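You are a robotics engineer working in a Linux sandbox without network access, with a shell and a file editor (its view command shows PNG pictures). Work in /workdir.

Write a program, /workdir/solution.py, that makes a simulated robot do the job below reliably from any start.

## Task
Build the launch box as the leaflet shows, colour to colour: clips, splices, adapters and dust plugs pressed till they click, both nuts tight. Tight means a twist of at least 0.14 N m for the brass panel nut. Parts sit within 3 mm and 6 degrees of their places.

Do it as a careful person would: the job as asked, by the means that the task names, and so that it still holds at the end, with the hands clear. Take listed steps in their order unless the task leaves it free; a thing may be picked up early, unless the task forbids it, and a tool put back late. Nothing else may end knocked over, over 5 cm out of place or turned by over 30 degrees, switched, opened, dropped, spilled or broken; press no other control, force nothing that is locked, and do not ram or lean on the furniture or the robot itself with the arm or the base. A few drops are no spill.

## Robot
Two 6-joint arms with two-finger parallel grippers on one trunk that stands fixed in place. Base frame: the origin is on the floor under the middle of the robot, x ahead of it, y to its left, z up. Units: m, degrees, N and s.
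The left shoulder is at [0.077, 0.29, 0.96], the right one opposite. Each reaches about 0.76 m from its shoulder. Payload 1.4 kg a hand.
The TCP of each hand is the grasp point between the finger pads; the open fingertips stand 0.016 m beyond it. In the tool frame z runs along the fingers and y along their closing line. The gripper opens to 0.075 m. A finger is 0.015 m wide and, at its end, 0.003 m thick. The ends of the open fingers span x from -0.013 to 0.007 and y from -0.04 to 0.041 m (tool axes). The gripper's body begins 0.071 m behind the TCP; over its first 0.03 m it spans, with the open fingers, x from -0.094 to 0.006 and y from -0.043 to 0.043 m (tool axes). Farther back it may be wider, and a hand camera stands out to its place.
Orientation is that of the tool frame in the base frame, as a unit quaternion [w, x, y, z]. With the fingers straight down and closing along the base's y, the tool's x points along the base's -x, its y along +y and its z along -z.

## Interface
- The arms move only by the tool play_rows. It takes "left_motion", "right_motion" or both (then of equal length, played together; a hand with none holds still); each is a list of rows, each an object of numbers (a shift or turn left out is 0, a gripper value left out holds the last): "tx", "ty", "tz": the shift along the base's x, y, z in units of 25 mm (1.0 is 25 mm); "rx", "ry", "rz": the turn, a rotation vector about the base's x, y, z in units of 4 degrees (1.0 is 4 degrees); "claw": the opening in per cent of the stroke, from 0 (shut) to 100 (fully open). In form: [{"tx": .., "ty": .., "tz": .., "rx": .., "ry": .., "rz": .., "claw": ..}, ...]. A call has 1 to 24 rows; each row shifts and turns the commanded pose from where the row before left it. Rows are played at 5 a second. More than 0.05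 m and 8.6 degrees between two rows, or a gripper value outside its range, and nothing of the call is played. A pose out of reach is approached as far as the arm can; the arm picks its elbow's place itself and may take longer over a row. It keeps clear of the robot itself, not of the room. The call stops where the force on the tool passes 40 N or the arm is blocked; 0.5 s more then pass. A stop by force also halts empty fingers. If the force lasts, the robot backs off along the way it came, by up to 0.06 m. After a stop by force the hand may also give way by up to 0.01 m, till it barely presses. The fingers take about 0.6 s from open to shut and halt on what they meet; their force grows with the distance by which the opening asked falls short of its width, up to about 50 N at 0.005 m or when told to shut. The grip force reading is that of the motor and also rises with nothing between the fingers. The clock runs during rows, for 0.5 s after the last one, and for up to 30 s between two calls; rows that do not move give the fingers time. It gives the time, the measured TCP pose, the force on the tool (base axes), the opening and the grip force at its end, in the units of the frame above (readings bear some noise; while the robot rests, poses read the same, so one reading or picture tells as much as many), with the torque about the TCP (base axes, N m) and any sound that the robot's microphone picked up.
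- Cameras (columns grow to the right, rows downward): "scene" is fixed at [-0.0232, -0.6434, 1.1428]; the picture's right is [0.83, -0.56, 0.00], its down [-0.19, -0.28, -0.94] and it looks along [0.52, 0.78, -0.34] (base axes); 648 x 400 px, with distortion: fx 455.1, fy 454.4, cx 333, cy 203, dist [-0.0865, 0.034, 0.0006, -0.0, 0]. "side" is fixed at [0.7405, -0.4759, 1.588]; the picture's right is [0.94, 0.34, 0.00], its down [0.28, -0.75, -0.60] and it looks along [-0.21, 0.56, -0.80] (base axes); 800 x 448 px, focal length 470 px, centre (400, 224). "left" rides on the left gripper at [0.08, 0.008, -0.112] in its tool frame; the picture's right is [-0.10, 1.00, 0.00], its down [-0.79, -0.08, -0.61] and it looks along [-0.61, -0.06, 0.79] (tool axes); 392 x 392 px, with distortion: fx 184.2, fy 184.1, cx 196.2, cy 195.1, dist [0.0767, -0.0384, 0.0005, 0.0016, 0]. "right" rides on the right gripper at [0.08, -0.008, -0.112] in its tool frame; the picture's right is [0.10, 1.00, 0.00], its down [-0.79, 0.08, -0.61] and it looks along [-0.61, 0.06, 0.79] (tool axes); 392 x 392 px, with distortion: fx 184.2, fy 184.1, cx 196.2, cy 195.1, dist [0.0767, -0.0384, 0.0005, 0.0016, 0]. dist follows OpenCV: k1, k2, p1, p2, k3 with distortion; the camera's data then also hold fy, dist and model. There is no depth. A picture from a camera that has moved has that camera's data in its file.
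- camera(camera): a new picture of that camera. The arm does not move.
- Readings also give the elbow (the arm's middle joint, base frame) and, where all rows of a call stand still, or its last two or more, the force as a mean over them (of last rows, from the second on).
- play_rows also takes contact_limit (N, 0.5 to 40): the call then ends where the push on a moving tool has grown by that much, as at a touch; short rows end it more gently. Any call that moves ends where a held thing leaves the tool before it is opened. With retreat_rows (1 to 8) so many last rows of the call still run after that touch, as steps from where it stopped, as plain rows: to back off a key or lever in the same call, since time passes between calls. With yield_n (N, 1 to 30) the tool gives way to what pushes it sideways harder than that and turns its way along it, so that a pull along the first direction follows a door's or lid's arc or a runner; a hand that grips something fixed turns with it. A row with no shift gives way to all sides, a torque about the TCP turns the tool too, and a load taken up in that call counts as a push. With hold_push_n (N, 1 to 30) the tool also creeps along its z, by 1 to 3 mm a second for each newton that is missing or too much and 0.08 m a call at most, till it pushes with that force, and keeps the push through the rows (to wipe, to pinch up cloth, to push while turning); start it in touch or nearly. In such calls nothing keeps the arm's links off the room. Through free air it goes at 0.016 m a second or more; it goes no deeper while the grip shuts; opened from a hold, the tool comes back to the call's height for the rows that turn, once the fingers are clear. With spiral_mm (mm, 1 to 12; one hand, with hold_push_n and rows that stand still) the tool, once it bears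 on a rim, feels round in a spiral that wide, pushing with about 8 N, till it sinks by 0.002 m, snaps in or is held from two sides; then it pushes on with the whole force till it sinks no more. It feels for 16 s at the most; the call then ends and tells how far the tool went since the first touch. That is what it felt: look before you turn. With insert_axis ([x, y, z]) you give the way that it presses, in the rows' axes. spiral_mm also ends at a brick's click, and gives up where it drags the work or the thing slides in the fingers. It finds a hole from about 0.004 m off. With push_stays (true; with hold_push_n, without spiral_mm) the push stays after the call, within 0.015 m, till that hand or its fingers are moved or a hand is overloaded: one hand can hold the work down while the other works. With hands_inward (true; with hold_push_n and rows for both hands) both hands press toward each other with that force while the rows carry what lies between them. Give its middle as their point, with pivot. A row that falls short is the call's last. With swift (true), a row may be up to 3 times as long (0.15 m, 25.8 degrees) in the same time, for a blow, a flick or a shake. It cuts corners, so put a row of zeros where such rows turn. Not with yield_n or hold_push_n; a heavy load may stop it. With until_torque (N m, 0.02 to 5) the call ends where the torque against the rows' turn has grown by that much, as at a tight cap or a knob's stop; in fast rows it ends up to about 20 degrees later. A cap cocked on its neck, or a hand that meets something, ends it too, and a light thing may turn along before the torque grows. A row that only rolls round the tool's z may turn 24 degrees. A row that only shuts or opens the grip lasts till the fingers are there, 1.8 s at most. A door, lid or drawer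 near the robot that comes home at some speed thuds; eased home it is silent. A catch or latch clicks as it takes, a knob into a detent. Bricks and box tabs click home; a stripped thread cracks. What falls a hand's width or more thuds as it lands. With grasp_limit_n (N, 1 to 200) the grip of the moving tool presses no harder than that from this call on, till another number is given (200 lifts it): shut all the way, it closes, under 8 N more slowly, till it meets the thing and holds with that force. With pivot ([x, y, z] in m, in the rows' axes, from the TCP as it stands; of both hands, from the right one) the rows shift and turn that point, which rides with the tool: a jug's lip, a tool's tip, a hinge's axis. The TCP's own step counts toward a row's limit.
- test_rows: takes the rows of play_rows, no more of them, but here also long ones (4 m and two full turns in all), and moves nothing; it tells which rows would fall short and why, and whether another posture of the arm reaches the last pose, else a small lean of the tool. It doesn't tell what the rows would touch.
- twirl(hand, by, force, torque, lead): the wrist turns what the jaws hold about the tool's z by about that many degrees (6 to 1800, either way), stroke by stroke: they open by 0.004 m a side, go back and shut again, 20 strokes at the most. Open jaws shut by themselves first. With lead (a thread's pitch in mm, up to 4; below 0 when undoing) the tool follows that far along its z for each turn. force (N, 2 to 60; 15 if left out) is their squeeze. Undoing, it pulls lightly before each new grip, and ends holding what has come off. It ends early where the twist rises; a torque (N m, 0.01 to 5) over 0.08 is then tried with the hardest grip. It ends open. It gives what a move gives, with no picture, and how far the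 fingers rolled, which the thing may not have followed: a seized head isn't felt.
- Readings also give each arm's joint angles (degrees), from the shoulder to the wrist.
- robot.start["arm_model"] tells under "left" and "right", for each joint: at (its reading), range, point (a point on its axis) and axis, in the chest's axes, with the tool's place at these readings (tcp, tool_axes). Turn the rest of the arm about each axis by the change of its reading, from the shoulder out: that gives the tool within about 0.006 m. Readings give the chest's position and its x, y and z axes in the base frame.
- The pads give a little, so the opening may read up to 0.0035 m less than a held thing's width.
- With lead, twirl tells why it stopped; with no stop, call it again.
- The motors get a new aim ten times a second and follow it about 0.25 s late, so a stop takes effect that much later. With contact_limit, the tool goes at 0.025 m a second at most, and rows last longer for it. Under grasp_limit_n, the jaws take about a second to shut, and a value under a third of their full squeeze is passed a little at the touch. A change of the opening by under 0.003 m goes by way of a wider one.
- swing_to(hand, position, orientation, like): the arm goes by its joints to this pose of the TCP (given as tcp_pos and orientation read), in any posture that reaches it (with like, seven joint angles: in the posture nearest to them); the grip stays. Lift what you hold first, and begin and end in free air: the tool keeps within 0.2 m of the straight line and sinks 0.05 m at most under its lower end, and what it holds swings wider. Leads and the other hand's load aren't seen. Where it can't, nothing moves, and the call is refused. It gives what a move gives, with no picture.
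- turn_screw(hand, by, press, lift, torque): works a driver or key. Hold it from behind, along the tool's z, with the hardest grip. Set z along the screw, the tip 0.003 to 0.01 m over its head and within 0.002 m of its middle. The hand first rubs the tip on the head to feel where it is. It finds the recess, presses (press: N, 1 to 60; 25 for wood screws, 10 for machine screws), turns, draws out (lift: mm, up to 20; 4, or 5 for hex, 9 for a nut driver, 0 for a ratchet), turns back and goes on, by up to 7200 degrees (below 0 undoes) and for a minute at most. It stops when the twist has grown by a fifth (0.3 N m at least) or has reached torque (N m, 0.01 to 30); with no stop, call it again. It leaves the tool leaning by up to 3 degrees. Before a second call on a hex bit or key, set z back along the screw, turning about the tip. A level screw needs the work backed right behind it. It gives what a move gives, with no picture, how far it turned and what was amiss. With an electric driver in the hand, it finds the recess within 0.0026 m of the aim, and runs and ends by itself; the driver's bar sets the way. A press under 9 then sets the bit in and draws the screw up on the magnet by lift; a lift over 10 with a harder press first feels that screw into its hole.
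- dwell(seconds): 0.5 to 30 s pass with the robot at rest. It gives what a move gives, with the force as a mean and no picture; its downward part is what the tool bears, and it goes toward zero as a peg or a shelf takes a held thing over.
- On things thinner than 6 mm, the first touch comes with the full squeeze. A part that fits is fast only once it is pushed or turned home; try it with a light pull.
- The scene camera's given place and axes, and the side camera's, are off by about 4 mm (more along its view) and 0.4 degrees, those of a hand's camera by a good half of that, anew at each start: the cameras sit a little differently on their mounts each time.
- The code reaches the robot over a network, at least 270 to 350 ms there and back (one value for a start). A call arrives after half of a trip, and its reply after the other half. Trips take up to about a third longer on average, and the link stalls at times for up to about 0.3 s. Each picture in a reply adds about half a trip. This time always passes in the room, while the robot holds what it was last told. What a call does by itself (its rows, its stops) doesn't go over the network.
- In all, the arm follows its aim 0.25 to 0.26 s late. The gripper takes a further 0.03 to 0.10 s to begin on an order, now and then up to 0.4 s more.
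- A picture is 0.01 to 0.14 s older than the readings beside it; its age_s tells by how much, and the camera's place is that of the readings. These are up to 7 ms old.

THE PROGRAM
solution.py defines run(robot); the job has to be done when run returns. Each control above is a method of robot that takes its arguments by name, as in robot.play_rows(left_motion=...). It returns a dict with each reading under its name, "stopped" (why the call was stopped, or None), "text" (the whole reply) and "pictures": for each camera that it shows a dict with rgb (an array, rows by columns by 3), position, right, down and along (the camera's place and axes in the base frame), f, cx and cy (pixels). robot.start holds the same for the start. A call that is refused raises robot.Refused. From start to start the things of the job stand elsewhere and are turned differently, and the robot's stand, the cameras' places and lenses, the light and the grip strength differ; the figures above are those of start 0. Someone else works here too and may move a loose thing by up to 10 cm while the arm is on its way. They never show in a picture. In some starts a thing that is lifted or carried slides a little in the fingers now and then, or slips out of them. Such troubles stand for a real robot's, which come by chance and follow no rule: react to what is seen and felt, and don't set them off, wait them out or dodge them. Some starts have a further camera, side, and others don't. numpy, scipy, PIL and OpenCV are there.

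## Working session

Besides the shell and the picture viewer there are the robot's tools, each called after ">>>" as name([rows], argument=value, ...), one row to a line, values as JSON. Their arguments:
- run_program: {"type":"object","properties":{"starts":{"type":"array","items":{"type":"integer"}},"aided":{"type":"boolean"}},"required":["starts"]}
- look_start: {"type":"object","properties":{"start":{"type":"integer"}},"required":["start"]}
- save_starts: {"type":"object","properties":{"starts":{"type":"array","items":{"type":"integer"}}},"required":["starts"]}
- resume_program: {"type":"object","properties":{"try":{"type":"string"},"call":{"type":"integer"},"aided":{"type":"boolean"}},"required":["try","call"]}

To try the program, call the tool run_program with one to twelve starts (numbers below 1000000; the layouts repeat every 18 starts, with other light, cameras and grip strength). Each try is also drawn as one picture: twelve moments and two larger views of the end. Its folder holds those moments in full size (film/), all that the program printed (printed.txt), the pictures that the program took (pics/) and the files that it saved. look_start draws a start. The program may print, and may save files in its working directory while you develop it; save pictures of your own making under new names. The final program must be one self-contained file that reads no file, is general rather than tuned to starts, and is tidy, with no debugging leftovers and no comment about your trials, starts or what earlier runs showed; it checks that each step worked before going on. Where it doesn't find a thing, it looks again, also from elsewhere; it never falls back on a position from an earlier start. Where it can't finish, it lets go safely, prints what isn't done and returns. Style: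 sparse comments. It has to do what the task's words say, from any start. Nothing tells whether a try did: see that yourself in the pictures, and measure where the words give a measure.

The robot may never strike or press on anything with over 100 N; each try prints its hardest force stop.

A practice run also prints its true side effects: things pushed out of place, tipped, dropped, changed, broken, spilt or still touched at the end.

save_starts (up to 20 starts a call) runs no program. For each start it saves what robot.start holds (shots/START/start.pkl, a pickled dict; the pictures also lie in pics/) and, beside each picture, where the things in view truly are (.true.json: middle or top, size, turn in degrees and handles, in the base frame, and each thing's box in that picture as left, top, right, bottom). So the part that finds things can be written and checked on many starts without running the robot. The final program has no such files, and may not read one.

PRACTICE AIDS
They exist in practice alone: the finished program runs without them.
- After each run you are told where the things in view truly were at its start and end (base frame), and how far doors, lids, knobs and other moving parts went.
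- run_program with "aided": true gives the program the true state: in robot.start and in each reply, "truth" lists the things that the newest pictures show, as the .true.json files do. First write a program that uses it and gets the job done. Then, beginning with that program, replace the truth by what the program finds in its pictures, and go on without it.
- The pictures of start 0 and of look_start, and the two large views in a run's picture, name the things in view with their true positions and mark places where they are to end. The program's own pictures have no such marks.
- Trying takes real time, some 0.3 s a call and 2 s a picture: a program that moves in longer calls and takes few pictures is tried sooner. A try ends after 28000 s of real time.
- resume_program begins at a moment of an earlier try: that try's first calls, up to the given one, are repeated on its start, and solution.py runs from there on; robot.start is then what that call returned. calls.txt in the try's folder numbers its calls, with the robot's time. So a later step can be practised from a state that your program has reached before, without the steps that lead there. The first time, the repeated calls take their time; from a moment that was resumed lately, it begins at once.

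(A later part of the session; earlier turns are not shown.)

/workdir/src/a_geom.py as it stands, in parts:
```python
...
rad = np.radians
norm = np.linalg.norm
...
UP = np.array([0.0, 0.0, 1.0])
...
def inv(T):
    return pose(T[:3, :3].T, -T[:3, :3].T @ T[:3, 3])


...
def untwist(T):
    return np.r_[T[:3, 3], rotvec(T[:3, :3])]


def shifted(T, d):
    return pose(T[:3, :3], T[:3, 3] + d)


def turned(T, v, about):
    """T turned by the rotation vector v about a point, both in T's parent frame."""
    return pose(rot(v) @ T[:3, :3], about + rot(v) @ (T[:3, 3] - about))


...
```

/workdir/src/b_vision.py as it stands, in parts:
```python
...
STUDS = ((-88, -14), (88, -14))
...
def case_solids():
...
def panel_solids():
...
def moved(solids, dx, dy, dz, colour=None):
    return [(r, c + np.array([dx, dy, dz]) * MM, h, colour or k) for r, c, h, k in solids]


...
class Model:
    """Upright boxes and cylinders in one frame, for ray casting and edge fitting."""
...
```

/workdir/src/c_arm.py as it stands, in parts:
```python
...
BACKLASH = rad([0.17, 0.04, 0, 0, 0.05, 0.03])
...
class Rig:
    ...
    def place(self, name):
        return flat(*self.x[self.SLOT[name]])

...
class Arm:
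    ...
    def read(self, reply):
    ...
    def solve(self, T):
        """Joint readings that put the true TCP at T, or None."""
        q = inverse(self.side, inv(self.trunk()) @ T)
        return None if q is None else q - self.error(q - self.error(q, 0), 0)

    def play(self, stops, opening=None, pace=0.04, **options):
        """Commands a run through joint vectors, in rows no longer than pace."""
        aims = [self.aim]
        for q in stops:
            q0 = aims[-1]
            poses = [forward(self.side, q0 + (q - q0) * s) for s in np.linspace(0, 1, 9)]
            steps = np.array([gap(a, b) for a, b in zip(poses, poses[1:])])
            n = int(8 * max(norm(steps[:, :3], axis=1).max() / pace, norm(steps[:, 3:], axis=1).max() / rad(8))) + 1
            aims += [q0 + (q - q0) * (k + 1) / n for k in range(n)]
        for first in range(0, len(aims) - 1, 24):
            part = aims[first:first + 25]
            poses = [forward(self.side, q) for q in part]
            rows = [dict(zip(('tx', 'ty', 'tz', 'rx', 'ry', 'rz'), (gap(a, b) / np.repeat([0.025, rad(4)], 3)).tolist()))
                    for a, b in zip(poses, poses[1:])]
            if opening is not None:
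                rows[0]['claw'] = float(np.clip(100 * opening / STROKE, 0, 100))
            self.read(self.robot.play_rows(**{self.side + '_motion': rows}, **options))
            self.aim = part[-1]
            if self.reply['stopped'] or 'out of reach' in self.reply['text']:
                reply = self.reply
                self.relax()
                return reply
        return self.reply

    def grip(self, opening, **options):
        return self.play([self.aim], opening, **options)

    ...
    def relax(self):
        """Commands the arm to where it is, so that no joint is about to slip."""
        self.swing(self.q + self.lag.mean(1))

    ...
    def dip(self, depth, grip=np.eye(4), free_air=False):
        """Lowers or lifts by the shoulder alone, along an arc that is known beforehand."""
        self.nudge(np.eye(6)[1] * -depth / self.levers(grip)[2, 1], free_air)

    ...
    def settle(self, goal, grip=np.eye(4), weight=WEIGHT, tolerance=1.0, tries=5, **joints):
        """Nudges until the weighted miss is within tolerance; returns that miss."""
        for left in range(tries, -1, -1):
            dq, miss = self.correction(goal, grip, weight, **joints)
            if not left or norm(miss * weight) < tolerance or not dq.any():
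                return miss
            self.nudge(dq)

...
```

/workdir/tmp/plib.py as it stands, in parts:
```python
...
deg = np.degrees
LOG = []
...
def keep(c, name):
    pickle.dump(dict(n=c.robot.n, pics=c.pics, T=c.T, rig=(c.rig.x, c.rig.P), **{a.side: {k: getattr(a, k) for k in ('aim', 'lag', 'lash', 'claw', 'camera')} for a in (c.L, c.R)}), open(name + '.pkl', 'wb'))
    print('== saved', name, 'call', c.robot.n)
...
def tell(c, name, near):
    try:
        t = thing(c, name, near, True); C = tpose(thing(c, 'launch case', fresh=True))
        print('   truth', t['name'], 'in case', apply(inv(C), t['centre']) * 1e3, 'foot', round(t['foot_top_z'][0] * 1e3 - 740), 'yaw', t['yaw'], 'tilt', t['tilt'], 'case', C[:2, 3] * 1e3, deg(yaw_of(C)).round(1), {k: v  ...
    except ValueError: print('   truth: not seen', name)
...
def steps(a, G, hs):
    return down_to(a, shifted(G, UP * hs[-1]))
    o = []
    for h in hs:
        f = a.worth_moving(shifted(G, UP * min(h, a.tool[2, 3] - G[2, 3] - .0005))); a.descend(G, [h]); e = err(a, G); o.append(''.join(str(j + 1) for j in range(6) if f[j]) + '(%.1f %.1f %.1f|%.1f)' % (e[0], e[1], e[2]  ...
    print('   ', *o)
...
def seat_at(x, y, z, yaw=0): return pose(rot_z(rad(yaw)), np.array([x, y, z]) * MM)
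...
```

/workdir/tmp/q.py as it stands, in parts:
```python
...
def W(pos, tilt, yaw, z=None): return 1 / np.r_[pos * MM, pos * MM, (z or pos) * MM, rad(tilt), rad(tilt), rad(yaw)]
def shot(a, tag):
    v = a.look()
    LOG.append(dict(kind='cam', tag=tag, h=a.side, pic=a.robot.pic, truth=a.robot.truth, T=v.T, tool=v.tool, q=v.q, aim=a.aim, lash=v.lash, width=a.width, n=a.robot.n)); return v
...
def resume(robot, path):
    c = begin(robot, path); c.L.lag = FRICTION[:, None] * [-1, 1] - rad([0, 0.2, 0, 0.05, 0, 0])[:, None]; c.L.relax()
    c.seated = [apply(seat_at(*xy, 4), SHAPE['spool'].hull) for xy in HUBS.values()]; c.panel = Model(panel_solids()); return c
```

```bash
cd /workdir; cat tmp/plib.py tmp/q.py tmp/p8.py; cat mk.sh
```

```text
# ---- probe helpers
import pickle, time, os
np.set_printoptions(precision=2, suppress=True, linewidth=200)
deg = np.degrees
LOG = []
def tpose(t): return flat(t['centre'][0], t['centre'][1], rad(t['yaw']), t['foot_top_z'][0])
def note(r):
    return [l for l in r['text'].split('\n') if not l.startswith(('time:', 'left_', 'right_', 'chest', 'left joints', 'right joints', 'stopped'))]
class Spy:
    def __init__(s, robot): s.r = robot; s.start = robot.start; s.n = 0; s.truth = robot.start.get('truth'); s.tag = ''
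    def __getattr__(s, name):
        def call(**kw):
            r = getattr(s.r, name)(**kw); s.n += 1
            if name == 'camera': s.pic = r['pictures'][kw['camera']]; s.truth = r.get('truth')
            elif note(r) or r['stopped']: print('  !', s.n, name, r['stopped'], note(r))
            return r
        return call
def rough_mask(v):
    m = np.zeros((392, 392), np.uint8)
    cv2.fillPoly(m, [np.int32([[0, 262], [55, 255], [140, 160], [250, 160], [325, 225], [355, 262], [392, 262], [392, 392], [0, 392]])], 1)
    return m > 0
def snap(arm, tag):
    v = arm.look(); v.hidden = rough_mask(v)
    LOG.append(dict(kind='cam', tag=tag, h=arm.side, pic=arm.robot.pic, truth=arm.robot.truth, T=v.T, tool=v.tool, q=v.q, aim=arm.aim, lash=v.lash, width=arm.width, n=arm.robot.n)); return v
def acquire(v, model, W, wide):
    M0 = inv(v.T) @ W
    if not wide: return fit_edges(v, model, M0, (4, 2.5, 2))
    best = None
    for a, b in [(0,0),(-2,0),(2,0),(0,2),(0,-2),(-2,-2),(2,2),(-2,2),(2,-2),(4,0),(-4,0),(0,4),(0,-4),(4,3),(4,-3),(-4,3),(-4,-3),(6,0),(-6,0)]:
        r = fit_edges(v, model, pose(rot(rad([a, b, 0]))) @ M0, (8, 6, 4, 2.5, 2), (0.02, 0.08))
        if best is None or r[1] > best[1]: best = r
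        if best[1] > .7: break
    return best
def sight(arm, rig, name, model, tag, wide=False):
    v = snap(arm, tag); M, sc, H = acquire(v, model, rig.place(name), wide)
    ok = sc > .55 and rig.update(v, name, M, H)
    LOG[-1].update(M=M, sc=sc, H=H)
    print(tag, 'score %.2f' % sc, ok, 'chi %.1f' % getattr(rig, 'last', 0), rig.x[Rig.SLOT[name]] * [1e3, 1e3, 57.3]); arm.locate(v)
    return v, M
def viewpoints(arm, c, n, rng):
    out = []
    while len(out) < n:
        p = np.array([rng.uniform(.3, .62), c[1] + rng.uniform(-.22, .22), rng.uniform(.87, .96)])
        R = rot(rad(rng.normal(0, 16, 3)) * [1, 1, 0]) @ downward(rng.uniform(-3.14, 3.14)); T = pose(R, p); q = arm.solve(T)
        if slack(q) < 5 or q[2] < rad(30) or R[2, 2] > -.75: continue
        X = apply(inv(T @ arm.camera), c)
        if X[2] > .1 and abs(X[0] / X[2]) < .5 and -.65 < X[1] / X[2] < -.2 and norm(X) < .32: out.append(q)
    return sorted(out, key=lambda q: q[5])
class Ctx: pass
def begin(robot, load=None):
    c = Ctx(); c.robot = Spy(robot); c.rig = Rig()
    if load:
        st = pickle.load(open(load, 'rb')); c.robot.start = dict(robot.start, pictures=st['pics']); c.robot.n = st['n']
    c.pics = c.robot.start['pictures']
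    c.L, c.R = Arm(c.robot, 'left', c.rig), Arm(c.robot, 'right', c.rig); c.case = Model(case_solids()); c.top = Model(case_solids() + moved(panel_solids(), 0, 0, 47))
    c.T = c.robot.start.get('truth')
    if load:
        c.rig.x, c.rig.P = st['rig']; c.T = st['T']
        for a in (c.L, c.R): a.__dict__.update(st[a.side])
    return c
def keep(c, name):
    pickle.dump(dict(n=c.robot.n, pics=c.pics, T=c.T, rig=(c.rig.x, c.rig.P), **{a.side: {k: getattr(a, k) for k in ('aim', 'lag', 'lash', 'claw', 'camera')} for a in (c.L, c.R)}), open(name + '.pkl', 'wb'))
    print('== saved', name, 'call', c.robot.n)
def thing(c, name, near=(.06, .3), fresh=False):
    return min((t for t in (c.robot.truth if fresh else c.T) if name in t['name']), key=lambda t: np.hypot(t['centre'][0] - near[0], t['centre'][1] - near[1]))
def tell(c, name, near):
    try:
        t = thing(c, name, near, True); C = tpose(thing(c, 'launch case', fresh=True))
        print('   truth', t['name'], 'in case', apply(inv(C), t['centre']) * 1e3, 'foot', round(t['foot_top_z'][0] * 1e3 - 740), 'yaw', t['yaw'], 'tilt', t['tilt'], 'case', C[:2, 3] * 1e3, deg(yaw_of(C)).round(1), {k: v for k, v in t.items() if k not in ('name', 'centre', 'size', 'yaw', 'tilt', 'box', 'foot_top_z')})
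    except ValueError: print('   truth: not seen', name)
def above(a, G, z=SAFE):
    T = pose(G[:3, :3], [G[0, 3], G[1, 3], z])
    for t in range(0, 40, 2):
        d = unit(np.r_[(G[:3, 3] - a.base)[:2], 0]); q = a.solve(turned(T, np.cross(d, UP) * rad(t), T[:3, 3]))
        if slack(q) > 2: return q
    raise ValueError('unreachable')
def go(a, G, opening=None, h=.03):
    print('   slack', round(slack(a.solve(G)), 1), round(slack(a.solve(shifted(G, UP * h))), 1))
    a.sweep([above(a, a.tool), above(a, G), a.solve(shifted(G, UP * h))], opening)
def err(a, G): e = gap(G, a.tool); return np.r_[e[:3] * 1e3, deg(e[3:])]
def pick(c, a, name, near, yaw, tip, opening, force=200, pitch=0):
    P = tpose(thing(c, name, near))
    for k in range(2):
        G = grasp_pose(P, yaw(P), tip, pitch)
        if k == 0 or norm(P[:3, 3] - P0[:3, 3]) > .005: go(a, G, opening, .04); snap(a, 'hover')
        P0, P = P, tpose(thing(c, name, P[:2, 3], True))
    G = grasp_pose(P, yaw(P), tip, pitch)
    steps(a, G, (.025, .014, .007, .003, 0)); snap(a, 'open')
    a.grip(0, grasp_limit_n=force); a.play([a.aim] * 2); H = inv(a.tool) @ P; H[1, 3] = 0
    print('picked', name, err(a, G), 'width', a.width, 'grip', a.reply[a.side + '_grip_force']); snap(a, 'shut')
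    a.glide(shifted(a.tool, UP * .04)); return H
def steps(a, G, hs):
    return down_to(a, shifted(G, UP * hs[-1]))
    o = []
    for h in hs:
        f = a.worth_moving(shifted(G, UP * min(h, a.tool[2, 3] - G[2, 3] - .0005))); a.descend(G, [h]); e = err(a, G); o.append(''.join(str(j + 1) for j in range(6) if f[j]) + '(%.1f %.1f %.1f|%.1f)' % (e[0], e[1], e[2] - h * 1e3, norm(e[3:])))
    print('   ', *o)
def resync(a): a.sync()
def raw(a, rows, **kw):
    a.read(a.robot.play_rows(**{a.side + '_motion': rows}, **kw)); return a.reply
def best_yaw(c, a, H, seat, model, turns, width):
    out = []
    for t in turns:
        S = seat @ pose(rot_z(rad(t))); G = c.rig.place('case') @ S @ inv(H)
        sl = min(slack(a.solve(G)), slack(a.solve(shifted(G, UP * .05)))); cl = model.distance(apply(S @ inv(H), np.r_[finger_points(width), BODY]))
        out.append((min(sl, 8) + min(cl * 1e3, 8) * 2 - 100 * (sl < 2), t, sl, cl * 1e3))
    print('   yaw', np.array(max(out))); return seat @ pose(rot_z(rad(max(out)[1])))
def insert(c, a, H, seat, model, tag, h0, push=12, spiral=3, off=(0, 0, 0), turns=range(0, 360, 10), extra=.008, rows=8):
    seat = best_yaw(c, a, H, seat, model, turns, a.width + extra)
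    G = c.rig.place('case') @ seat @ inv(H); go(a, G, None, h0 + .035); a.glide(shifted(G, UP * (h0 + .02)))
    c.rig.reset('case', c.rig.place('case'), .005, .03); v, M = sight(a, c.rig, 'case', model, tag)
    G = v.T @ M @ seat @ inv(H); steps(a, shifted(G, np.array(off) * MM + UP * h0), (.013, .008, .004, .001)); snap(a, tag)
    print(tag, 'before', err(a, G), a.force); t0 = a.reply['time']
    raw(a, [{}] * rows, hold_push_n=push, **({'spiral_mm': spiral} if spiral else {}))
    print(tag, 'after', err(a, G), a.force, 'dt %.1f' % (a.reply['time'] - t0), 'w', a.width); snap(a, tag); return G
def leave(a, extra, G):
    a.sync(); a.grip(a.width + extra); print('  opened', err(a, G)); a.glide(shifted(a.tool, UP * .045)); snap(a, 'left')
def grasp_pose(P, yaw, tip, pitch=0):
    R = downward(yaw, pitch); return pose(R, P[:3, 3] + UP * tip - R[:, 2] * TIP)
def seat_at(x, y, z, yaw=0): return pose(rot_z(rad(yaw)), np.array([x, y, z]) * MM)
def fetch(c, a, name, near, tip, opening, to, force=25, yawf=None, dyaw=0):
    P = tpose(thing(c, name, near)); az = np.arctan2(*(P[:3, 3] - a.base)[1::-1]); yf = yawf or (lambda P: az)
    pitch = next(p for p in rad(np.arange(0, 56, 3)) if min(slack(a.solve(shifted(grasp_pose(P, yf(P), tip, p), UP * h))) for h in (0, .04)) > 4)
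    print('pitch', deg(pitch)); H = pick(c, a, name, near, yf, tip + .005 * np.sin(pitch), opening, force, pitch)
    P = a.tool @ H; G = flat(*to, yaw_of(P) + dyaw) @ inv(H); go(a, G, None, .03); steps(a, G, (.014, .006, .0005)); a.grip(a.width + .012); a.glide(shifted(a.tool, UP * .04)); snap(a, 'put')
    t = thing(c, name, to, True); print('   put', t['centre'], t['tilt']); c.T = [u for u in c.T if u is not thing(c, name, near)] + [t]
E6 = np.eye(6)
def W(pos, tilt, yaw, z=None): return 1 / np.r_[pos * MM, pos * MM, (z or pos) * MM, rad(tilt), rad(tilt), rad(yaw)]
def shot(a, tag):
    v = a.look()
    LOG.append(dict(kind='cam', tag=tag, h=a.side, pic=a.robot.pic, truth=a.robot.truth, T=v.T, tool=v.tool, q=v.q, aim=a.aim, lash=v.lash, width=a.width, n=a.robot.n)); return v
def tight(v):
    cam = inv(v.T) @ v.tool
    v.hand = np.any([v.covered(apply(cam, X)) for X in hand_pieces(v.width + .0015)], 0)
def down_to(a, G, grip=np.eye(4), weight=None):
    weight = W(.6, 1.5, 1.5) if weight is None else weight
    a.glide(shifted(G @ inv(grip), UP * .007)); m0 = a.correction(G, grip, weight, (), (1,))[1]
    m = a.settle(G, grip, weight, 1.2, 3, joints=(0, 3, 4, 5), later=(1,)); h = (a.tool @ grip)[2, 3] - G[2, 3]
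    for k in range(3):
        d = (a.tool @ grip)[2, 3] - G[2, 3]
        if d < .0009: break
        a.dip(d - .0002, grip, True)
    print('   down: first miss', m0[:2] * 1e3, 'gap %.1f' % (h * 1e3), 'dips', k, 'end', gap(G, a.tool @ grip) * np.repeat([1e3, 57.3], 3))
def take(c, a, name, kind, colour, near, yaw, tip, opening, force=35, pitch=0):
    sh = SHAPE[kind]; P = tpose(thing(c, name, near))
    for k in range(2):
        G = grasp_pose(P, yaw(P), tip, pitch); go(a, G, opening, .04); v = shot(a, 'hover'); P0, P = P, tpose(thing(c, name, P[:2, 3], True))
        if norm(P[:3, 3] - P0[:3, 3]) < .005: break
    P, cost = fit_part(sh, [Patch(v, colour, apply(P, sh.middle), sh.radius + .003)], P, E6[[0, 1, 5]], [.01, .01, .2])
    G = grasp_pose(P, yaw(P), tip, pitch); down_to(a, G); a.relax(); a.grip(0, grasp_limit_n=force)
    v = shot(a, 'shut'); tight(v)
    y = a.tool[:3, 1]; d = 0 if sh.round else wrap(np.arctan2(y[1], y[0]) - yaw_of(P), np.pi / 2); P = P @ pose(rot_z(d))
    P, cost = fit_part(sh, [Patch(v, colour, apply(P, sh.middle), sh.radius + .003)], P, E6[:2], [.005, .005]); H = inv(v.tool) @ P
    print('took', name, err(a, G), 'w %.1f' % (a.width * 1e3), 'in hand', H[:3, 3] * 1e3, 'cost %.3f' % cost)
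    a.glide(shifted(a.tool, UP * .04)); return H
def see_seat(c, a, model, held, tag, name='case'):
    v = shot(a, tag)
    for X in held: v.hidden = v.hidden | v.covered(apply(inv(v.T) @ v.tool, X), 2)
    for X in c.seated: v.hidden = v.hidden | v.covered(apply(inv(v.T) @ c.rig.place('case'), X), 3)
    M, sc, Hs = fit_edges(v, model, inv(v.T) @ c.rig.place(name), (6, 4, 2.5, 2), (.004, .02)); LOG[-1].update(M=M, sc=sc); F = v.T @ M
    print('   %s score %.2f' % (tag, sc), gap(c.rig.place(name), F) * np.repeat([1e3, 57.3], 3)); c.rig.reset(name, F, .001, .01); return F
def peck(c, a, H, hull, seat, model, offsets, tag, weight, depth=.005):
    """seat: the part's pose in the case when its foot touches the entrance"""
    G = c.rig.place('case') @ seat; go(a, G @ inv(H), None, .025); held = [apply(H, hull)]
    G = see_seat(c, a, model, held, tag) @ seat; a.glide(shifted(G @ inv(H), UP * .007))
    for off in offsets:
        S = seat @ pose(p=np.r_[off, 0] * MM)
        for k in range(3):
            if k or off is offsets[0]: F = see_seat(c, a, model, held, tag)
            m0 = a.correction(F @ S, H, weight, (), (1,))[1]
            if k and norm(m0 * weight) < 1.3: break
            m = a.settle(F @ S, H, weight, 1.0, 3, joints=(0, 3, 4, 5), later=(1,))
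        h = (a.tool @ H)[2, 3] - (F @ S)[2, 3]; a.dip(h + depth, H); e = untwist(inv(F @ seat) @ a.tool @ H) * np.repeat([1e3, 57.3], 3)
        print(tag, 'off', off, 'looks', k, 'gap %.1f' % (h * 1e3), 'end', e, 'F', a.force); shot(a, tag + ' touch')
        if e[2] < -2.3: return F
        a.dip(e[2] * MM - .004, H, True)
def press(a, F, seat, H, push, rows=10, **kw):
    r = raw(a, [{}] * rows, hold_push_n=push, **kw); print('   press', push, untwist(inv(F @ seat) @ a.tool @ H) * np.repeat([1e3, 57.3], 3), a.force, 'w %.1f' % (a.width * 1e3)); return 'snap' in r['text']
def let_go(a, extra=.008):
    a.relax(); a.grip(min(a.width + extra, .075)); a.glide(shifted(a.tool, UP * .04)); shot(a, 'left')
def resume(robot, path):
    c = begin(robot, path); c.L.lag = FRICTION[:, None] * [-1, 1] - rad([0, 0.2, 0, 0.05, 0, 0])[:, None]; c.L.relax()
    c.seated = [apply(seat_at(*xy, 4), SHAPE['spool'].hull) for xy in HUBS.values()]; c.panel = Model(panel_solids()); return c
def run(robot):
    c = resume(robot, '/workdir/runs/017_start15/panel.pkl'); L, rig = c.L, c.rig; c.seated = []; Z = 50; top = Model(case_solids() + moved(panel_solids(), 0, 0, Z)); rig.reset('case', flat(.505, .21, rad(-90)))
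    def hold(H, seat, turns): return best_yaw(c, L, H, seat, top, turns, L.width + .008)
    try:
        H = take(c, L, 'green panel', 'adapter', 'green', (.37, .232), lambda P: yaw_of(P), .016, .03); keep(c, 'adapterup'); np.save('Ha.npy', H)
        seat = hold(H, seat_at(*PORTS['green'], Z + 2), (0, 180))
        F = peck(c, L, H, SHAPE['adapter'].hull, seat, top, [(0, 2.), (1.5, 0), (0, -1.2), (-1., 0), (0, .7), (.6, 0), (0, 0), (0, -.5), (-.5, 0)], 'adapter', W(.15, 1, 1))
        if F is not None: press(L, F, seat, H, 8) or press(L, F, seat, H, 15) or press(L, F, seat, H, 25)
        let_go(L); tell(c, 'green panel', (.5, .2)); c.seated.append(apply(seat_at(*PORTS['green'], Z + 2 - 11), SHAPE['adapter'].hull)); keep(c, 'adapter')
        fetch(c, L, 'green dust', (.372, -.055), .012, .03, (.38, .40), 25, lambda P: yaw_of(P) - np.pi)
        H = take(c, L, 'green dust', 'plug', 'green', (.38, .40), lambda P: wrap(yaw_of(P), np.pi), .012, .025)
        seat = hold(H, seat_at(*PORTS['green'], Z + 2 - 11 + 25.6), (0, 180))
        F = peck(c, L, H, SHAPE['plug'].hull, seat, top, [(0, 2.5), (2., 0), (0, -1.5), (-1.2, 0), (0, .7), (0, 0), (0, -.5), (-.5, 0)], 'plug', W(.15, 1, 1))
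        if F is not None: press(L, F, seat, H, 8) or press(L, F, seat, H, 15) or press(L, F, seat, H, 25)
        let_go(L); tell(c, 'green dust', (.5, .2)); c.seated.append(apply(seat_at(*PORTS['green'], Z + 2 - 11 + 17.6), SHAPE['plug'].hull)); keep(c, 'plug')
        fetch(c, L, 'nut', (.611, .102), .009, .04, (.38, .40))
        H = take(c, L, 'nut', 'nut', 'brass', (.38, .40), lambda P: 0, .009, .04); keep(c, 'nutup'); np.save('Hn.npy', H)
        seat = hold(H, seat_at(*STUDS[0], 58), [np.degrees(yaw_of(L.tool @ H) - yaw_of(L.tool)) + 180 + 90 + k for k in (-60, 60)])
        F = peck(c, L, H, SHAPE['nut'].hull, seat, top, [(0, 2.5), (1.5, 0), (0, -1.), (0, 0)], 'nut', W(.15, 1, 15))
        keep(c, 'nuton')
    finally:
        pickle.dump(LOG, open('log.pkl', 'wb'))
#!/bin/bash
# usage: mk.sh extra files...
cd /workdir; python3 - "$@" <<'P'
import sys,glob
fs=sorted(glob.glob('src/[a-h]_*.py'))+sys.argv[1:]
open('solution.py','w').write('\n\n\n'.join(open(f).read().strip('\n') for f in fs)+'\n')
P
python3 -m py_compile solution.py && wc -l solution.py
```

```bash
cd /workdir; cat > tmp/p9.py <<'E'
def run(robot):
    c = resume(robot, '/workdir/runs/018_start15/nuton.pkl'); L, rig = c.L, c.rig; c.seated = []; Z = 50; top = Model(case_solids() + moved(panel_solids(), 0, 0, Z))
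    H = np.load('/workdir/runs/018_start15/Hn.npy'); F = rig.place('case'); seat = seat_at(*STUDS[0], 58)
    def st(tag):
        shot(L, tag); print(tag, 't %.1f' % L.reply['time'], untwist(inv(F @ seat) @ L.tool @ H) * np.repeat([1e3, 57.3], 3), 'F', L.force, 'T', L.reply['left_torque'], 'w %.1f' % (L.width * 1e3), 'q', deg(L.q).round(0)); tell(c, 'nut', (.49, .3))
    try:
        st('start')
        h = (L.tool @ H)[2, 3] - (F @ seat)[2, 3]; L.dip(h + .005, H); st('on')
        L.relax(); st('relaxed'); keep(c, 'nutset')
        for k in range(4):
            r = c.robot.twirl(hand='left', by=360, force=15, torque=.2, lead=1.0); L.read(r); st('twirl')
    finally:
        pickle.dump(LOG, open('log.pkl', 'wb'))
E
./mk.sh tmp/plib.py tmp/q.py tmp/p9.py; tail -3 runs/018_start15/calls.txt | cut -c1-200
```

```text
1087 solution.py
379 515.0 s swing_to
380 515.4 s camera
381 516.8 s swing_to
```

>>> resume_program(try="018_start15", call=381, aided=true)

```text
start 15: the program ran to its end; ended at 634 s after 14 calls; force stops 0; side effects: launch panel is still touched; launch nut is still touched; picture: runs/019_start15/film.png
truly, at the start (base frame, m): launch case middle [0.505, 0.21, 0.769], turned -90.0 degrees; yellow launch spool middle [0.364, 0.502, 0.753], turned 94.0 degrees; orange launch spool middle [0.427, 0.421, 0.753], turned -104.0 degrees; port panel middle [0.583, 0.519, 0.754], turned 86.0 degrees; hub clip middle [0.612, 0.353, 0.746], turned 66.0 degrees; hub clip middle [0.628, 0.209, 0.746], turned 122.0 degrees; mechanical splice middle [0.319, 0.253, 0.743], turned -99.0 degrees; mechanical splice middle [0.402, 0.301, 0.743], turned 118.0 degrees; brass panel nut middle [0.663, -0.111, 0.749], turned 24.0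 degrees; brass panel nut middle [0.611, 0.102, 0.749], turned -66.0 degrees; blue panel adapter middle [0.394, -0.157, 0.753], turned -127.0 degrees; blue dust plug middle [0.618, 0.295, 0.75], turned 28.0 degrees; green panel adapter middle [0.37, 0.232, 0.753], turned -18.0 degrees; green dust plug middle [0.372, -0.055, 0.75], turned 126.0 degrees; beige panel adapter middle [0.5, -0.031, 0.759], turned 1.0 degrees; beige dust plug middle [0.567, 0.368, 0.75], turned -141.0 degrees
truly, at the end (base frame, m): launch case middle [0.507, 0.211, 0.769], turned -90.0 degrees; port panel middle [0.507, 0.211, 0.804], turned -90.0 degrees; hub clip middle [0.612, 0.353, 0.746], turned 66.0 degrees; hub clip middle [0.628, 0.209, 0.746], turned 122.0 degrees; mechanical splice middle [0.319, 0.253, 0.743], turned -99.0 degrees; mechanical splice middle [0.402, 0.301, 0.743], turned 118.0 degrees; brass panel nut middle [0.663, -0.111, 0.749], turned 24.0 degrees; brass panel nut middle [0.493, 0.299, 0.806], turned -174.0 degrees; blue panel adapter middle [0.394, -0.157, 0.753], turned -127.0 degrees; blue dust plug middle [0.618, 0.295, 0.75], turned 28.0 degrees; green dust plug middle [0.469, 0.229, 0.81], turned 88.0 degrees; beige panel adapter middle [0.5, -0.031, 0.759], turned 1.0 degrees; beige dust plug middle [0.567, 0.368, 0.75], turned -141.0 degrees; teal panel adapter middle [0.381, -0.107, 0.753], turned -39.0 degrees; teal dust plug middle [0.599, -0.099, 0.75], turned 77.0 degrees; splice rest middle [0.37, 0.14, 0.748], turned -90.0 degrees
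start t 518.0 [-0.43 -1.63  0.16 -0.62  0.22 89.82] F [-5.9 -0.2 -0.9] T [-0.06, -0.01, -0.02] w 20.5 q [  5.  44.  78.  55.  -1. -61.]
   truth brass panel nut in case [-88.25 -13.46  67.  ] foot 58 yaw -3.0 tilt 0 case [505. 211.] -89.0 {}
on t 519.8 [-0.42 -1.75 -0.23 -0.63  0.23 89.82] F [-5.9 -0.7  1.3] T [0.06, -0.06, 0.02] w 20.5 q [  5.  44.  78.  55.  -1. -61.]
   truth brass panel nut in case [-88.25 -13.46  67.  ] foot 58 yaw -3.0 tilt 0 case [505. 211.] -89.0 {}
relaxed t 521.4 [-0.4  -1.97  0.19 -0.68  0.27 89.83] F [-4.5  0.  -1.1] T [0.04, -0.05, 0.04] w 20.5 q [  5.  44.  78.  55.  -1. -61.]
   truth brass panel nut in case [-88.25 -13.46  67.  ] foot 58 yaw -3.0 tilt 0 case [505. 211.] -89.0 {}
== saved nutset call 387
  ! 388 twirl the arm has no room for the strokes ['fingers rolled: 175.0', 'strokes: 5']
twirl t 552.8 [  3.88  -3.13 -14.86  -1.05  -0.93 -99.83] F [ 1.6  1.3 -0.2] T [-0.07, 0.08, 0.05] w 21.3 q [ -7.  37.  95.  47.  -1. 117.]
   truth brass panel nut in case [-88.25 -13.46  66.  ] foot 57 yaw -173.0 tilt 0 case [505. 211.] -89.0 {}
  ! 390 twirl the arm has no room for the strokes ['fingers rolled: 3.0', 'strokes: 3']
twirl t 576.3 [   4.56   -2.16  -15.99   -1.88   -0.03 -100.39] F [ 3.1  0.6 -0.1] T [-0.03, 0.08, 0.02] w 21.3 q [ -7.  37.  95.  47.  -2. 117.]
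   truth brass panel nut in case [-88. -14.  66.] foot 57 yaw -173.0 tilt 0 case [505. 211.] -90.0 {}
  ! 392 twirl the arm has no room for the strokes ['fingers rolled: 3.0', 'strokes: 3']
twirl t 606.4 [   6.92   -1.95  -15.92   -2.43    0.36 -100.89] F [-0.2  0.9  0.6] T [0.0, 0.01, 0.04] w 20.8 q [ -8.  37.  95.  47.  -3. 117.]
   truth brass panel nut in case [-88. -13.  66.] foot 57 yaw -174.0 tilt 0 case [506. 211.] -90.0 {}
  ! 394 twirl the arm has no room for the strokes ['fingers rolled: 3.0', 'strokes: 3']
twirl t 632.9 [   5.54   -0.8   -16.75   -1.72    1.74 -100.99] F [1.6 0.8 0.1] T [-0.04, -0.04, 0.05] w 21.1 q [ -8.  36.  97.  45.  -3. 117.]
   truth brass panel nut in case [-88. -14.  66.] foot 57 yaw -174.0 tilt 0 case [507. 211.] -90.0 {}
```

```bash
cd /workdir; cat > tmp/p9.py <<'E'
def follow(a, poses, opening=None, **options):
    qs = np.array([a.solve(T) for T in poses]); qs += (a.q - qs[0]) * np.linspace(1, 0, len(qs))[:, None] ** 4
    way = np.tanh(np.gradient(qs, axis=0) / rad(.05)); aims = qs + a.lag.mean(1) + way * (np.ptp(a.lag, axis=1) / 2 * .8 + BACKLASH)
    return a.play(list(aims), opening, **options)
def run(robot):
    c = resume(robot, '/workdir/runs/019_start15/nutset.pkl'); L, rig = c.L, c.rig; c.seated = []; Z = 50; top = Model(case_solids() + moved(panel_solids(), 0, 0, Z))
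    H = np.load('/workdir/runs/018_start15/Hn.npy'); F = rig.place('case'); seat = seat_at(*STUDS[0], 58)
    def st(tag, pic=True):
        print(tag, 't %.1f' % L.reply['time'], untwist(inv(F @ seat) @ L.tool @ H)[:3] * 1e3, 'F', L.force, 'T', L.reply['left_torque'], 'w %.1f' % (L.width * 1e3), 'q6 %.1f lag %.1f' % (deg(L.q[5]), deg(L.aim[5] - L.q[5])))
        if pic: shot(L, tag); tell(c, 'nut', (.49, .3))
    def arc(T, angle, drop):
        n = int(abs(angle) / rad(7)) + 1; about = (T @ H)[:3, 3]
        return [shifted(turned(T, -UP * angle * k / n, about), -UP * drop * k / n) for k in range(n + 1)]
    try:
        st('start'); T = L.tool; T = shifted(T, np.r_[((F @ seat)[:3, 3] - (T @ H)[:3, 3])[:2], -.0005]); pitch = .002
        for k in range(7):
            total = rad(108) - L.q[5]
            for part in range(3):
                P = arc(T, total / 3, pitch * total / 3 / 2 / np.pi); follow(L, P, until_torque=.25); T = P[-1]; st(' turn', part == 2 or bool(L.reply['stopped']))
                if L.reply['stopped']: break
            if L.reply['stopped'] or abs(L.reply['left_torque'][2]) > .2: break
            L.relax(); L.grip(.036); st(' open', False)
            P = arc(T, -rad(205), 0); follow(L, P); T = P[-1]; st(' back', False)
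            L.settle(T, weight=W(1, 2, 10), tries=2); L.relax(); L.grip(0, grasp_limit_n=30); st(' grip', False)
        keep(c, 'nuttight')
    finally:
        pickle.dump(LOG, open('log.pkl', 'wb'))
E
./mk.sh tmp/plib.py tmp/q.py tmp/p9.py
```

```text
1101 solution.py
```

>>> resume_program(try="019_start15", call=387, aided=true)

```text
start 15: the program ran to its end; ended at 707 s after 83 calls; force stops 0; side effects: launch nut is still touched; picture: runs/020_start15/film.png
truly, at the start (base frame, m): launch case middle [0.505, 0.21, 0.769], turned -90.0 degrees; yellow launch spool middle [0.364, 0.502, 0.753], turned 94.0 degrees; orange launch spool middle [0.427, 0.421, 0.753], turned -104.0 degrees; port panel middle [0.583, 0.519, 0.754], turned 86.0 degrees; hub clip middle [0.612, 0.353, 0.746], turned 66.0 degrees; hub clip middle [0.628, 0.209, 0.746], turned 122.0 degrees; mechanical splice middle [0.319, 0.253, 0.743], turned -99.0 degrees; mechanical splice middle [0.402, 0.301, 0.743], turned 118.0 degrees; brass panel nut middle [0.663, -0.111, 0.749], turned 24.0 degrees; brass panel nut middle [0.611, 0.102, 0.749], turned -66.0 degrees; blue panel adapter middle [0.394, -0.157, 0.753], turned -127.0 degrees; blue dust plug middle [0.618, 0.295, 0.75], turned 28.0 degrees; green panel adapter middle [0.37, 0.232, 0.753], turned -18.0 degrees; green dust plug middle [0.372, -0.055, 0.75], turned 126.0 degrees; beige panel adapter middle [0.5, -0.031, 0.759], turned 1.0 degrees; beige dust plug middle [0.567, 0.368, 0.75], turned -141.0 degrees
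truly, at the end (base frame, m): launch case middle [0.506, 0.212, 0.769], turned -90.0 degrees; port panel middle [0.507, 0.213, 0.804], turned -90.0 degrees; hub clip middle [0.612, 0.353, 0.746], turned 66.0 degrees; hub clip middle [0.628, 0.209, 0.746], turned 122.0 degrees; mechanical splice middle [0.319, 0.253, 0.743], turned -99.0 degrees; mechanical splice middle [0.402, 0.301, 0.743], turned 118.0 degrees; brass panel nut middle [0.663, -0.111, 0.749], turned 24.0 degrees; brass panel nut middle [0.492, 0.3, 0.803], turned 42.0 degrees; blue panel adapter middle [0.394, -0.157, 0.753], turned -127.0 degrees; blue dust plug middle [0.618, 0.295, 0.75], turned 28.0 degrees; green panel adapter middle [0.469, 0.231, 0.794], turned 90.0 degrees; green dust plug middle [0.469, 0.231, 0.81], turned 88.0 degrees; beige panel adapter middle [0.5, -0.031, 0.759], turned 1.0 degrees; beige dust plug middle [0.567, 0.368, 0.75], turned -141.0 degrees; teal panel adapter middle [0.381, -0.107, 0.753], turned -39.0 degrees; teal dust plug middle [0.599, -0.099, 0.75], turned 77.0 degrees
.5
   truth brass panel nut in case [-88. -14.  65.] foot 56 yaw -67.0 tilt 0 case [505. 211.] -90.0 {}
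 open t 614.0 [-2.15  1.16 -3.8 ] F [ 1.8 -0.2  0.3] T [-0.03, 0.07, -0.02] w 35.6 q6 96.2 lag -0.0
 back t 621.9 [ 1.44  0.51 -4.28] F [7.  0.3 0. ] T [0.02, 0.07, -0.08] w 35.6 q6 -95.9 lag -0.6
 grip t 627.0 [-0.85 -0.31 -4.83] F [ 1.3 -0.1  0.5] T [0.0, 0.1, -0.06] w 20.5 q6 -97.0 lag -0.0
 turn t 632.6 [-0.72  0.02 -5.04] F [-6.7  0.6 -0.1] T [-0.07, 0.04, 0.06] w 20.5 q6 -31.8 lag 0.8
 turn t 635.9 [-0.01  2.1  -4.79] F [11.5 -0.8 -0.2] T [-0.03, 0.26, 0.12] w 20.5 q6 30.4 lag 0.5
 turn t 639.4 [-1.42  1.29 -5.37] F [ 6.9 -1.1 -0.6] T [-0.1, 0.0, 0.07] w 20.5 q6 96.2 lag 0.4
   truth brass panel nut in case [-88. -15.  64.] foot 55 yaw 87.0 tilt 0 case [506. 211.] -90.0 {}
 open t 642.3 [-0.43  1.5  -5.3 ] F [ 2.8 -1.2 -0.5] T [0.05, 0.03, -0.02] w 35.6 q6 96.1 lag 0.0
 back t 650.3 [ 1.44  0.61 -5.73] F [ 2.2  0.  -0.6] T [0.06, -0.05, -0.07] w 35.6 q6 -95.8 lag -0.8
 grip t 654.5 [-0.08 -0.25 -5.9 ] F [-2.9 -0.9  0.8] T [-0.03, -0.06, 0.03] w 20.5 q6 -95.2 lag 0.0
 turn t 657.6 [-0.73 -0.59 -6.  ] F [-8.8  0.5  0.3] T [-0.05, -0.01, 0.1] w 20.5 q6 -32.0 lag 0.5
 turn t 660.8 [-0.59  1.01 -6.25] F [ 0.1 -1.4 -0.5] T [0.1, -0.17, 0.09] w 20.5 q6 29.2 lag 0.6
 turn t 663.8 [-1.5   1.66 -6.48] F [ 6.  -0.8  0.1] T [-0.14, 0.04, 0.02] w 20.5 q6 94.0 lag 0.8
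   truth brass panel nut in case [-88. -14.  64.] foot 55 yaw -114.0 tilt 0 case [506. 212.] -90.0 {}
 open t 666.8 [-1.26  0.4  -6.38] F [-3.6  1.  -0.4] T [0.0, -0.05, 0.0] w 35.6 q6 93.9 lag 0.0
 back t 674.8 [ 1.91  1.85 -6.8 ] F [ 5.7  1.5 -0.4] T [0.01, 0.01, -0.09] w 35.6 q6 -97.8 lag -0.6
 grip t 679.9 [-1.21  0.01 -7.31] F [-2.5 -0.8  0.7] T [0.0, -0.11, 0.02] w 20.5 q6 -97.7 lag -0.0
 turn t 683.7 [-1.41  0.57 -7.57] F [-10.3  -1.1  -0.7] T [0.07, -0.12, 0.14] w 20.5 q6 -32.9 lag 0.5
 turn t 686.8 [-0.17  2.84 -7.81] F [8.2 0.7 1.9] T [-0.12, 0.2, 0.05] w 20.5 q6 29.2 lag 0.5
 turn t 690.7 [-1.62  1.99 -7.89] F [ 4.7 -1.6  0. ] T [-0.08, 0.07, 0.07] w 20.5 q6 95.0 lag 0.5
   truth brass panel nut in case [-88. -14.  63.] foot 54 yaw 42.0 tilt 0 case [506. 212.] -90.0 {}
 open t 693.6 [ 0.    2.01 -8.06] F [ 3.4 -0.3 -1. ] T [0.0, 0.04, -0.01] w 35.6 q6 95.0 lag -0.0
 back t 701.6 [ 1.79  0.64 -7.6 ] F [ 7.1  1.2 -0.4] T [0.0, 0.07, -0.09] w 35.6 q6 -97.3 lag -0.4
 grip t 706.6 [-0.53  0.69 -8.11] F [ 3.4  0.2 -0.2] T [0.01, -0.06, -0.02] w 20.5 q6 -99.0 lag 0.1
== saved nuttight call 470
```

```bash
cd /workdir; python3 - <<'E'
s=open('tmp/p9.py').read()
s=s.replace("019_start15/nutset.pkl","020_start15/nuttight.pkl").replace("-.0005]); pitch = .002","+.002]); pitch = .001")
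s=s.replace("""for part in range(3):
                P = arc(T, total / 3, pitch * total / 3 / 2 / np.pi); follow(L, P, until_torque=.25); T = P[-1]; st(' turn', part == 2 or bool(L.reply['stopped']))
                if L.reply['stopped']: break""","""P = arc(T, total, pitch * total / 2 / np.pi); follow(L, P, until_torque=.3); T = P[-1]; st(' turn')""")
s=s.replace("follow(L, P); T = P[-1]; st(' back', False)","follow(L, P[::3] if len(P) % 3 == 1 else P[::3] + P[-1:], pace=.12, swift=True); T = P[-1]; st(' back', False)")
s=s.replace("st(' grip', False)","st(' grip', False); keep(c, 'stroke%d' % k)")
open('tmp/p9.py','w').write(s)
s=open('src/c_arm.py').read()
s=s.replace("norm(steps[:, 3:], axis=1).max() / rad(8))) + 1","norm(steps[:, 3:], axis=1).max() / turn)) + 1").replace("        aims = [self.aim]\n        for q in stops:","        aims, turn = [self.aim], rad(24 if options.get('swift') else 8)\n        for q in stops:")
open('src/c_arm.py','w').write(s)
E
./mk.sh tmp/plib.py tmp/q.py tmp/p9.py
```

```text
1099 solution.py
```

>>> resume_program(try="020_start15", call=470, aided=true)

```text
start 15: the program ran to its end; ended at 762 s after 23 calls; force stops 0; side effects: launch nut is still touched; picture: runs/021_start15/film.png
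truly, at the start (base frame, m): launch case middle [0.505, 0.21, 0.769], turned -90.0 degrees; yellow launch spool middle [0.364, 0.502, 0.753], turned 94.0 degrees; orange launch spool middle [0.427, 0.421, 0.753], turned -104.0 degrees; port panel middle [0.583, 0.519, 0.754], turned 86.0 degrees; hub clip middle [0.612, 0.353, 0.746], turned 66.0 degrees; hub clip middle [0.628, 0.209, 0.746], turned 122.0 degrees; mechanical splice middle [0.319, 0.253, 0.743], turned -99.0 degrees; mechanical splice middle [0.402, 0.301, 0.743], turned 118.0 degrees; brass panel nut middle [0.663, -0.111, 0.749], turned 24.0 degrees; brass panel nut middle [0.611, 0.102, 0.749], turned -66.0 degrees; blue panel adapter middle [0.394, -0.157, 0.753], turned -127.0 degrees; blue dust plug middle [0.618, 0.295, 0.75], turned 28.0 degrees; green panel adapter middle [0.37, 0.232, 0.753], turned -18.0 degrees; green dust plug middle [0.372, -0.055, 0.75], turned 126.0 degrees; beige panel adapter middle [0.5, -0.031, 0.759], turned 1.0 degrees; beige dust plug middle [0.567, 0.368, 0.75], turned -141.0 degrees
truly, at the end (base frame, m): launch case middle [0.506, 0.212, 0.769], turned -90.0 degrees; port panel middle [0.507, 0.213, 0.804], turned -90.0 degrees; hub clip middle [0.612, 0.353, 0.746], turned 66.0 degrees; hub clip middle [0.628, 0.209, 0.746], turned 122.0 degrees; mechanical splice middle [0.319, 0.253, 0.743], turned -99.0 degrees; mechanical splice middle [0.402, 0.301, 0.743], turned 118.0 degrees; brass panel nut middle [0.663, -0.111, 0.749], turned 24.0 degrees; brass panel nut middle [0.492, 0.3, 0.802], turned -30.0 degrees; blue panel adapter middle [0.394, -0.157, 0.753], turned -127.0 degrees; blue dust plug middle [0.618, 0.295, 0.75], turned 28.0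 degrees; green panel adapter middle [0.469, 0.231, 0.794], turned 90.0 degrees; green dust plug middle [0.469, 0.231, 0.81], turned 88.0 degrees; beige panel adapter middle [0.5, -0.031, 0.759], turned 1.0 degrees; beige dust plug middle [0.567, 0.368, 0.75], turned -141.0 degrees; teal panel adapter middle [0.381, -0.107, 0.753], turned -39.0 degrees; teal dust plug middle [0.599, -0.099, 0.75], turned 77.0 degrees
start t 707.8 [-0.69  0.77 -7.93] F [ 2.4  0.3 -0.1] T [-0.05, 0.03, 0.0] w 20.5 q6 -99.0 lag 0.0
   truth brass panel nut in case [-88. -14.  63.] foot 54 yaw 42.0 tilt 0 case [506. 212.] -90.0 {}
 turn t 719.5 [-2.56  2.11 -8.19] F [ 8.4 -1.5  0.2] T [-0.09, -0.1, 0.1] w 20.5 q6 94.9 lag 0.7
   truth brass panel nut in case [-88. -14.  63.] foot 54 yaw -164.0 tilt 0 case [506. 212.] -90.0 {}
 open t 722.3 [-2.23  0.85 -8.54] F [-2.6 -0.7 -0.1] T [-0.01, -0.01, -0.01] w 35.6 q6 95.1 lag -0.2
 back t 725.4 [ 0.54  1.02 -6.16] F [ 5.   0.  -0.3] T [-0.02, 0.08, -0.08] w 35.6 q6 -96.9 lag -0.5
 grip t 730.4 [-0.81  0.66 -7.4 ] F [ 1.3 -0.3 -0.1] T [-0.02, -0.01, -0.02] w 20.8 q6 -98.2 lag 0.0
== saved stroke0 call 482
 turn t 740.7 [-1.48  2.31 -8.04] F [ 2.7 -0.9  0.4] T [-0.01, -0.18, 0.18] w 20.5 q6 95.8 lag 1.1
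   truth brass panel nut in case [-88. -14.  62.] foot 53 yaw -9.0 tilt 0 case [506. 212.] -90.0 {}
 open t 743.8 [-1.09  2.81 -8.22] F [ 2.  -0.2 -1. ] T [-0.04, 0.04, 0.0] w 35.6 q6 95.8 lag -0.0
 back t 746.9 [ 0.05  0.72 -6.85] F [ 8.3  1.2 -1.4] T [0.03, 0.1, -0.02] w 35.6 q6 -95.6 lag -0.6
 grip t 749.7 [ 0.04  0.83 -7.56] F [-1.1  0.   0.1] T [0.04, -0.17, 0.02] w 20.8 q6 -95.7 lag 0.1
== saved stroke1 call 490
 turn t 761.2 [-4.43  3.   -7.2 ] F [ 8.2 -1.1 -0.4] T [-0.04, 0.15, 0.33] w 20.8 q6 93.8 lag 1.7
   truth brass panel nut in case [-88. -14.  62.] foot 53 yaw -30.0 tilt 0 case [506. 212.] -90.0 {}
== saved nuttight call 493
```

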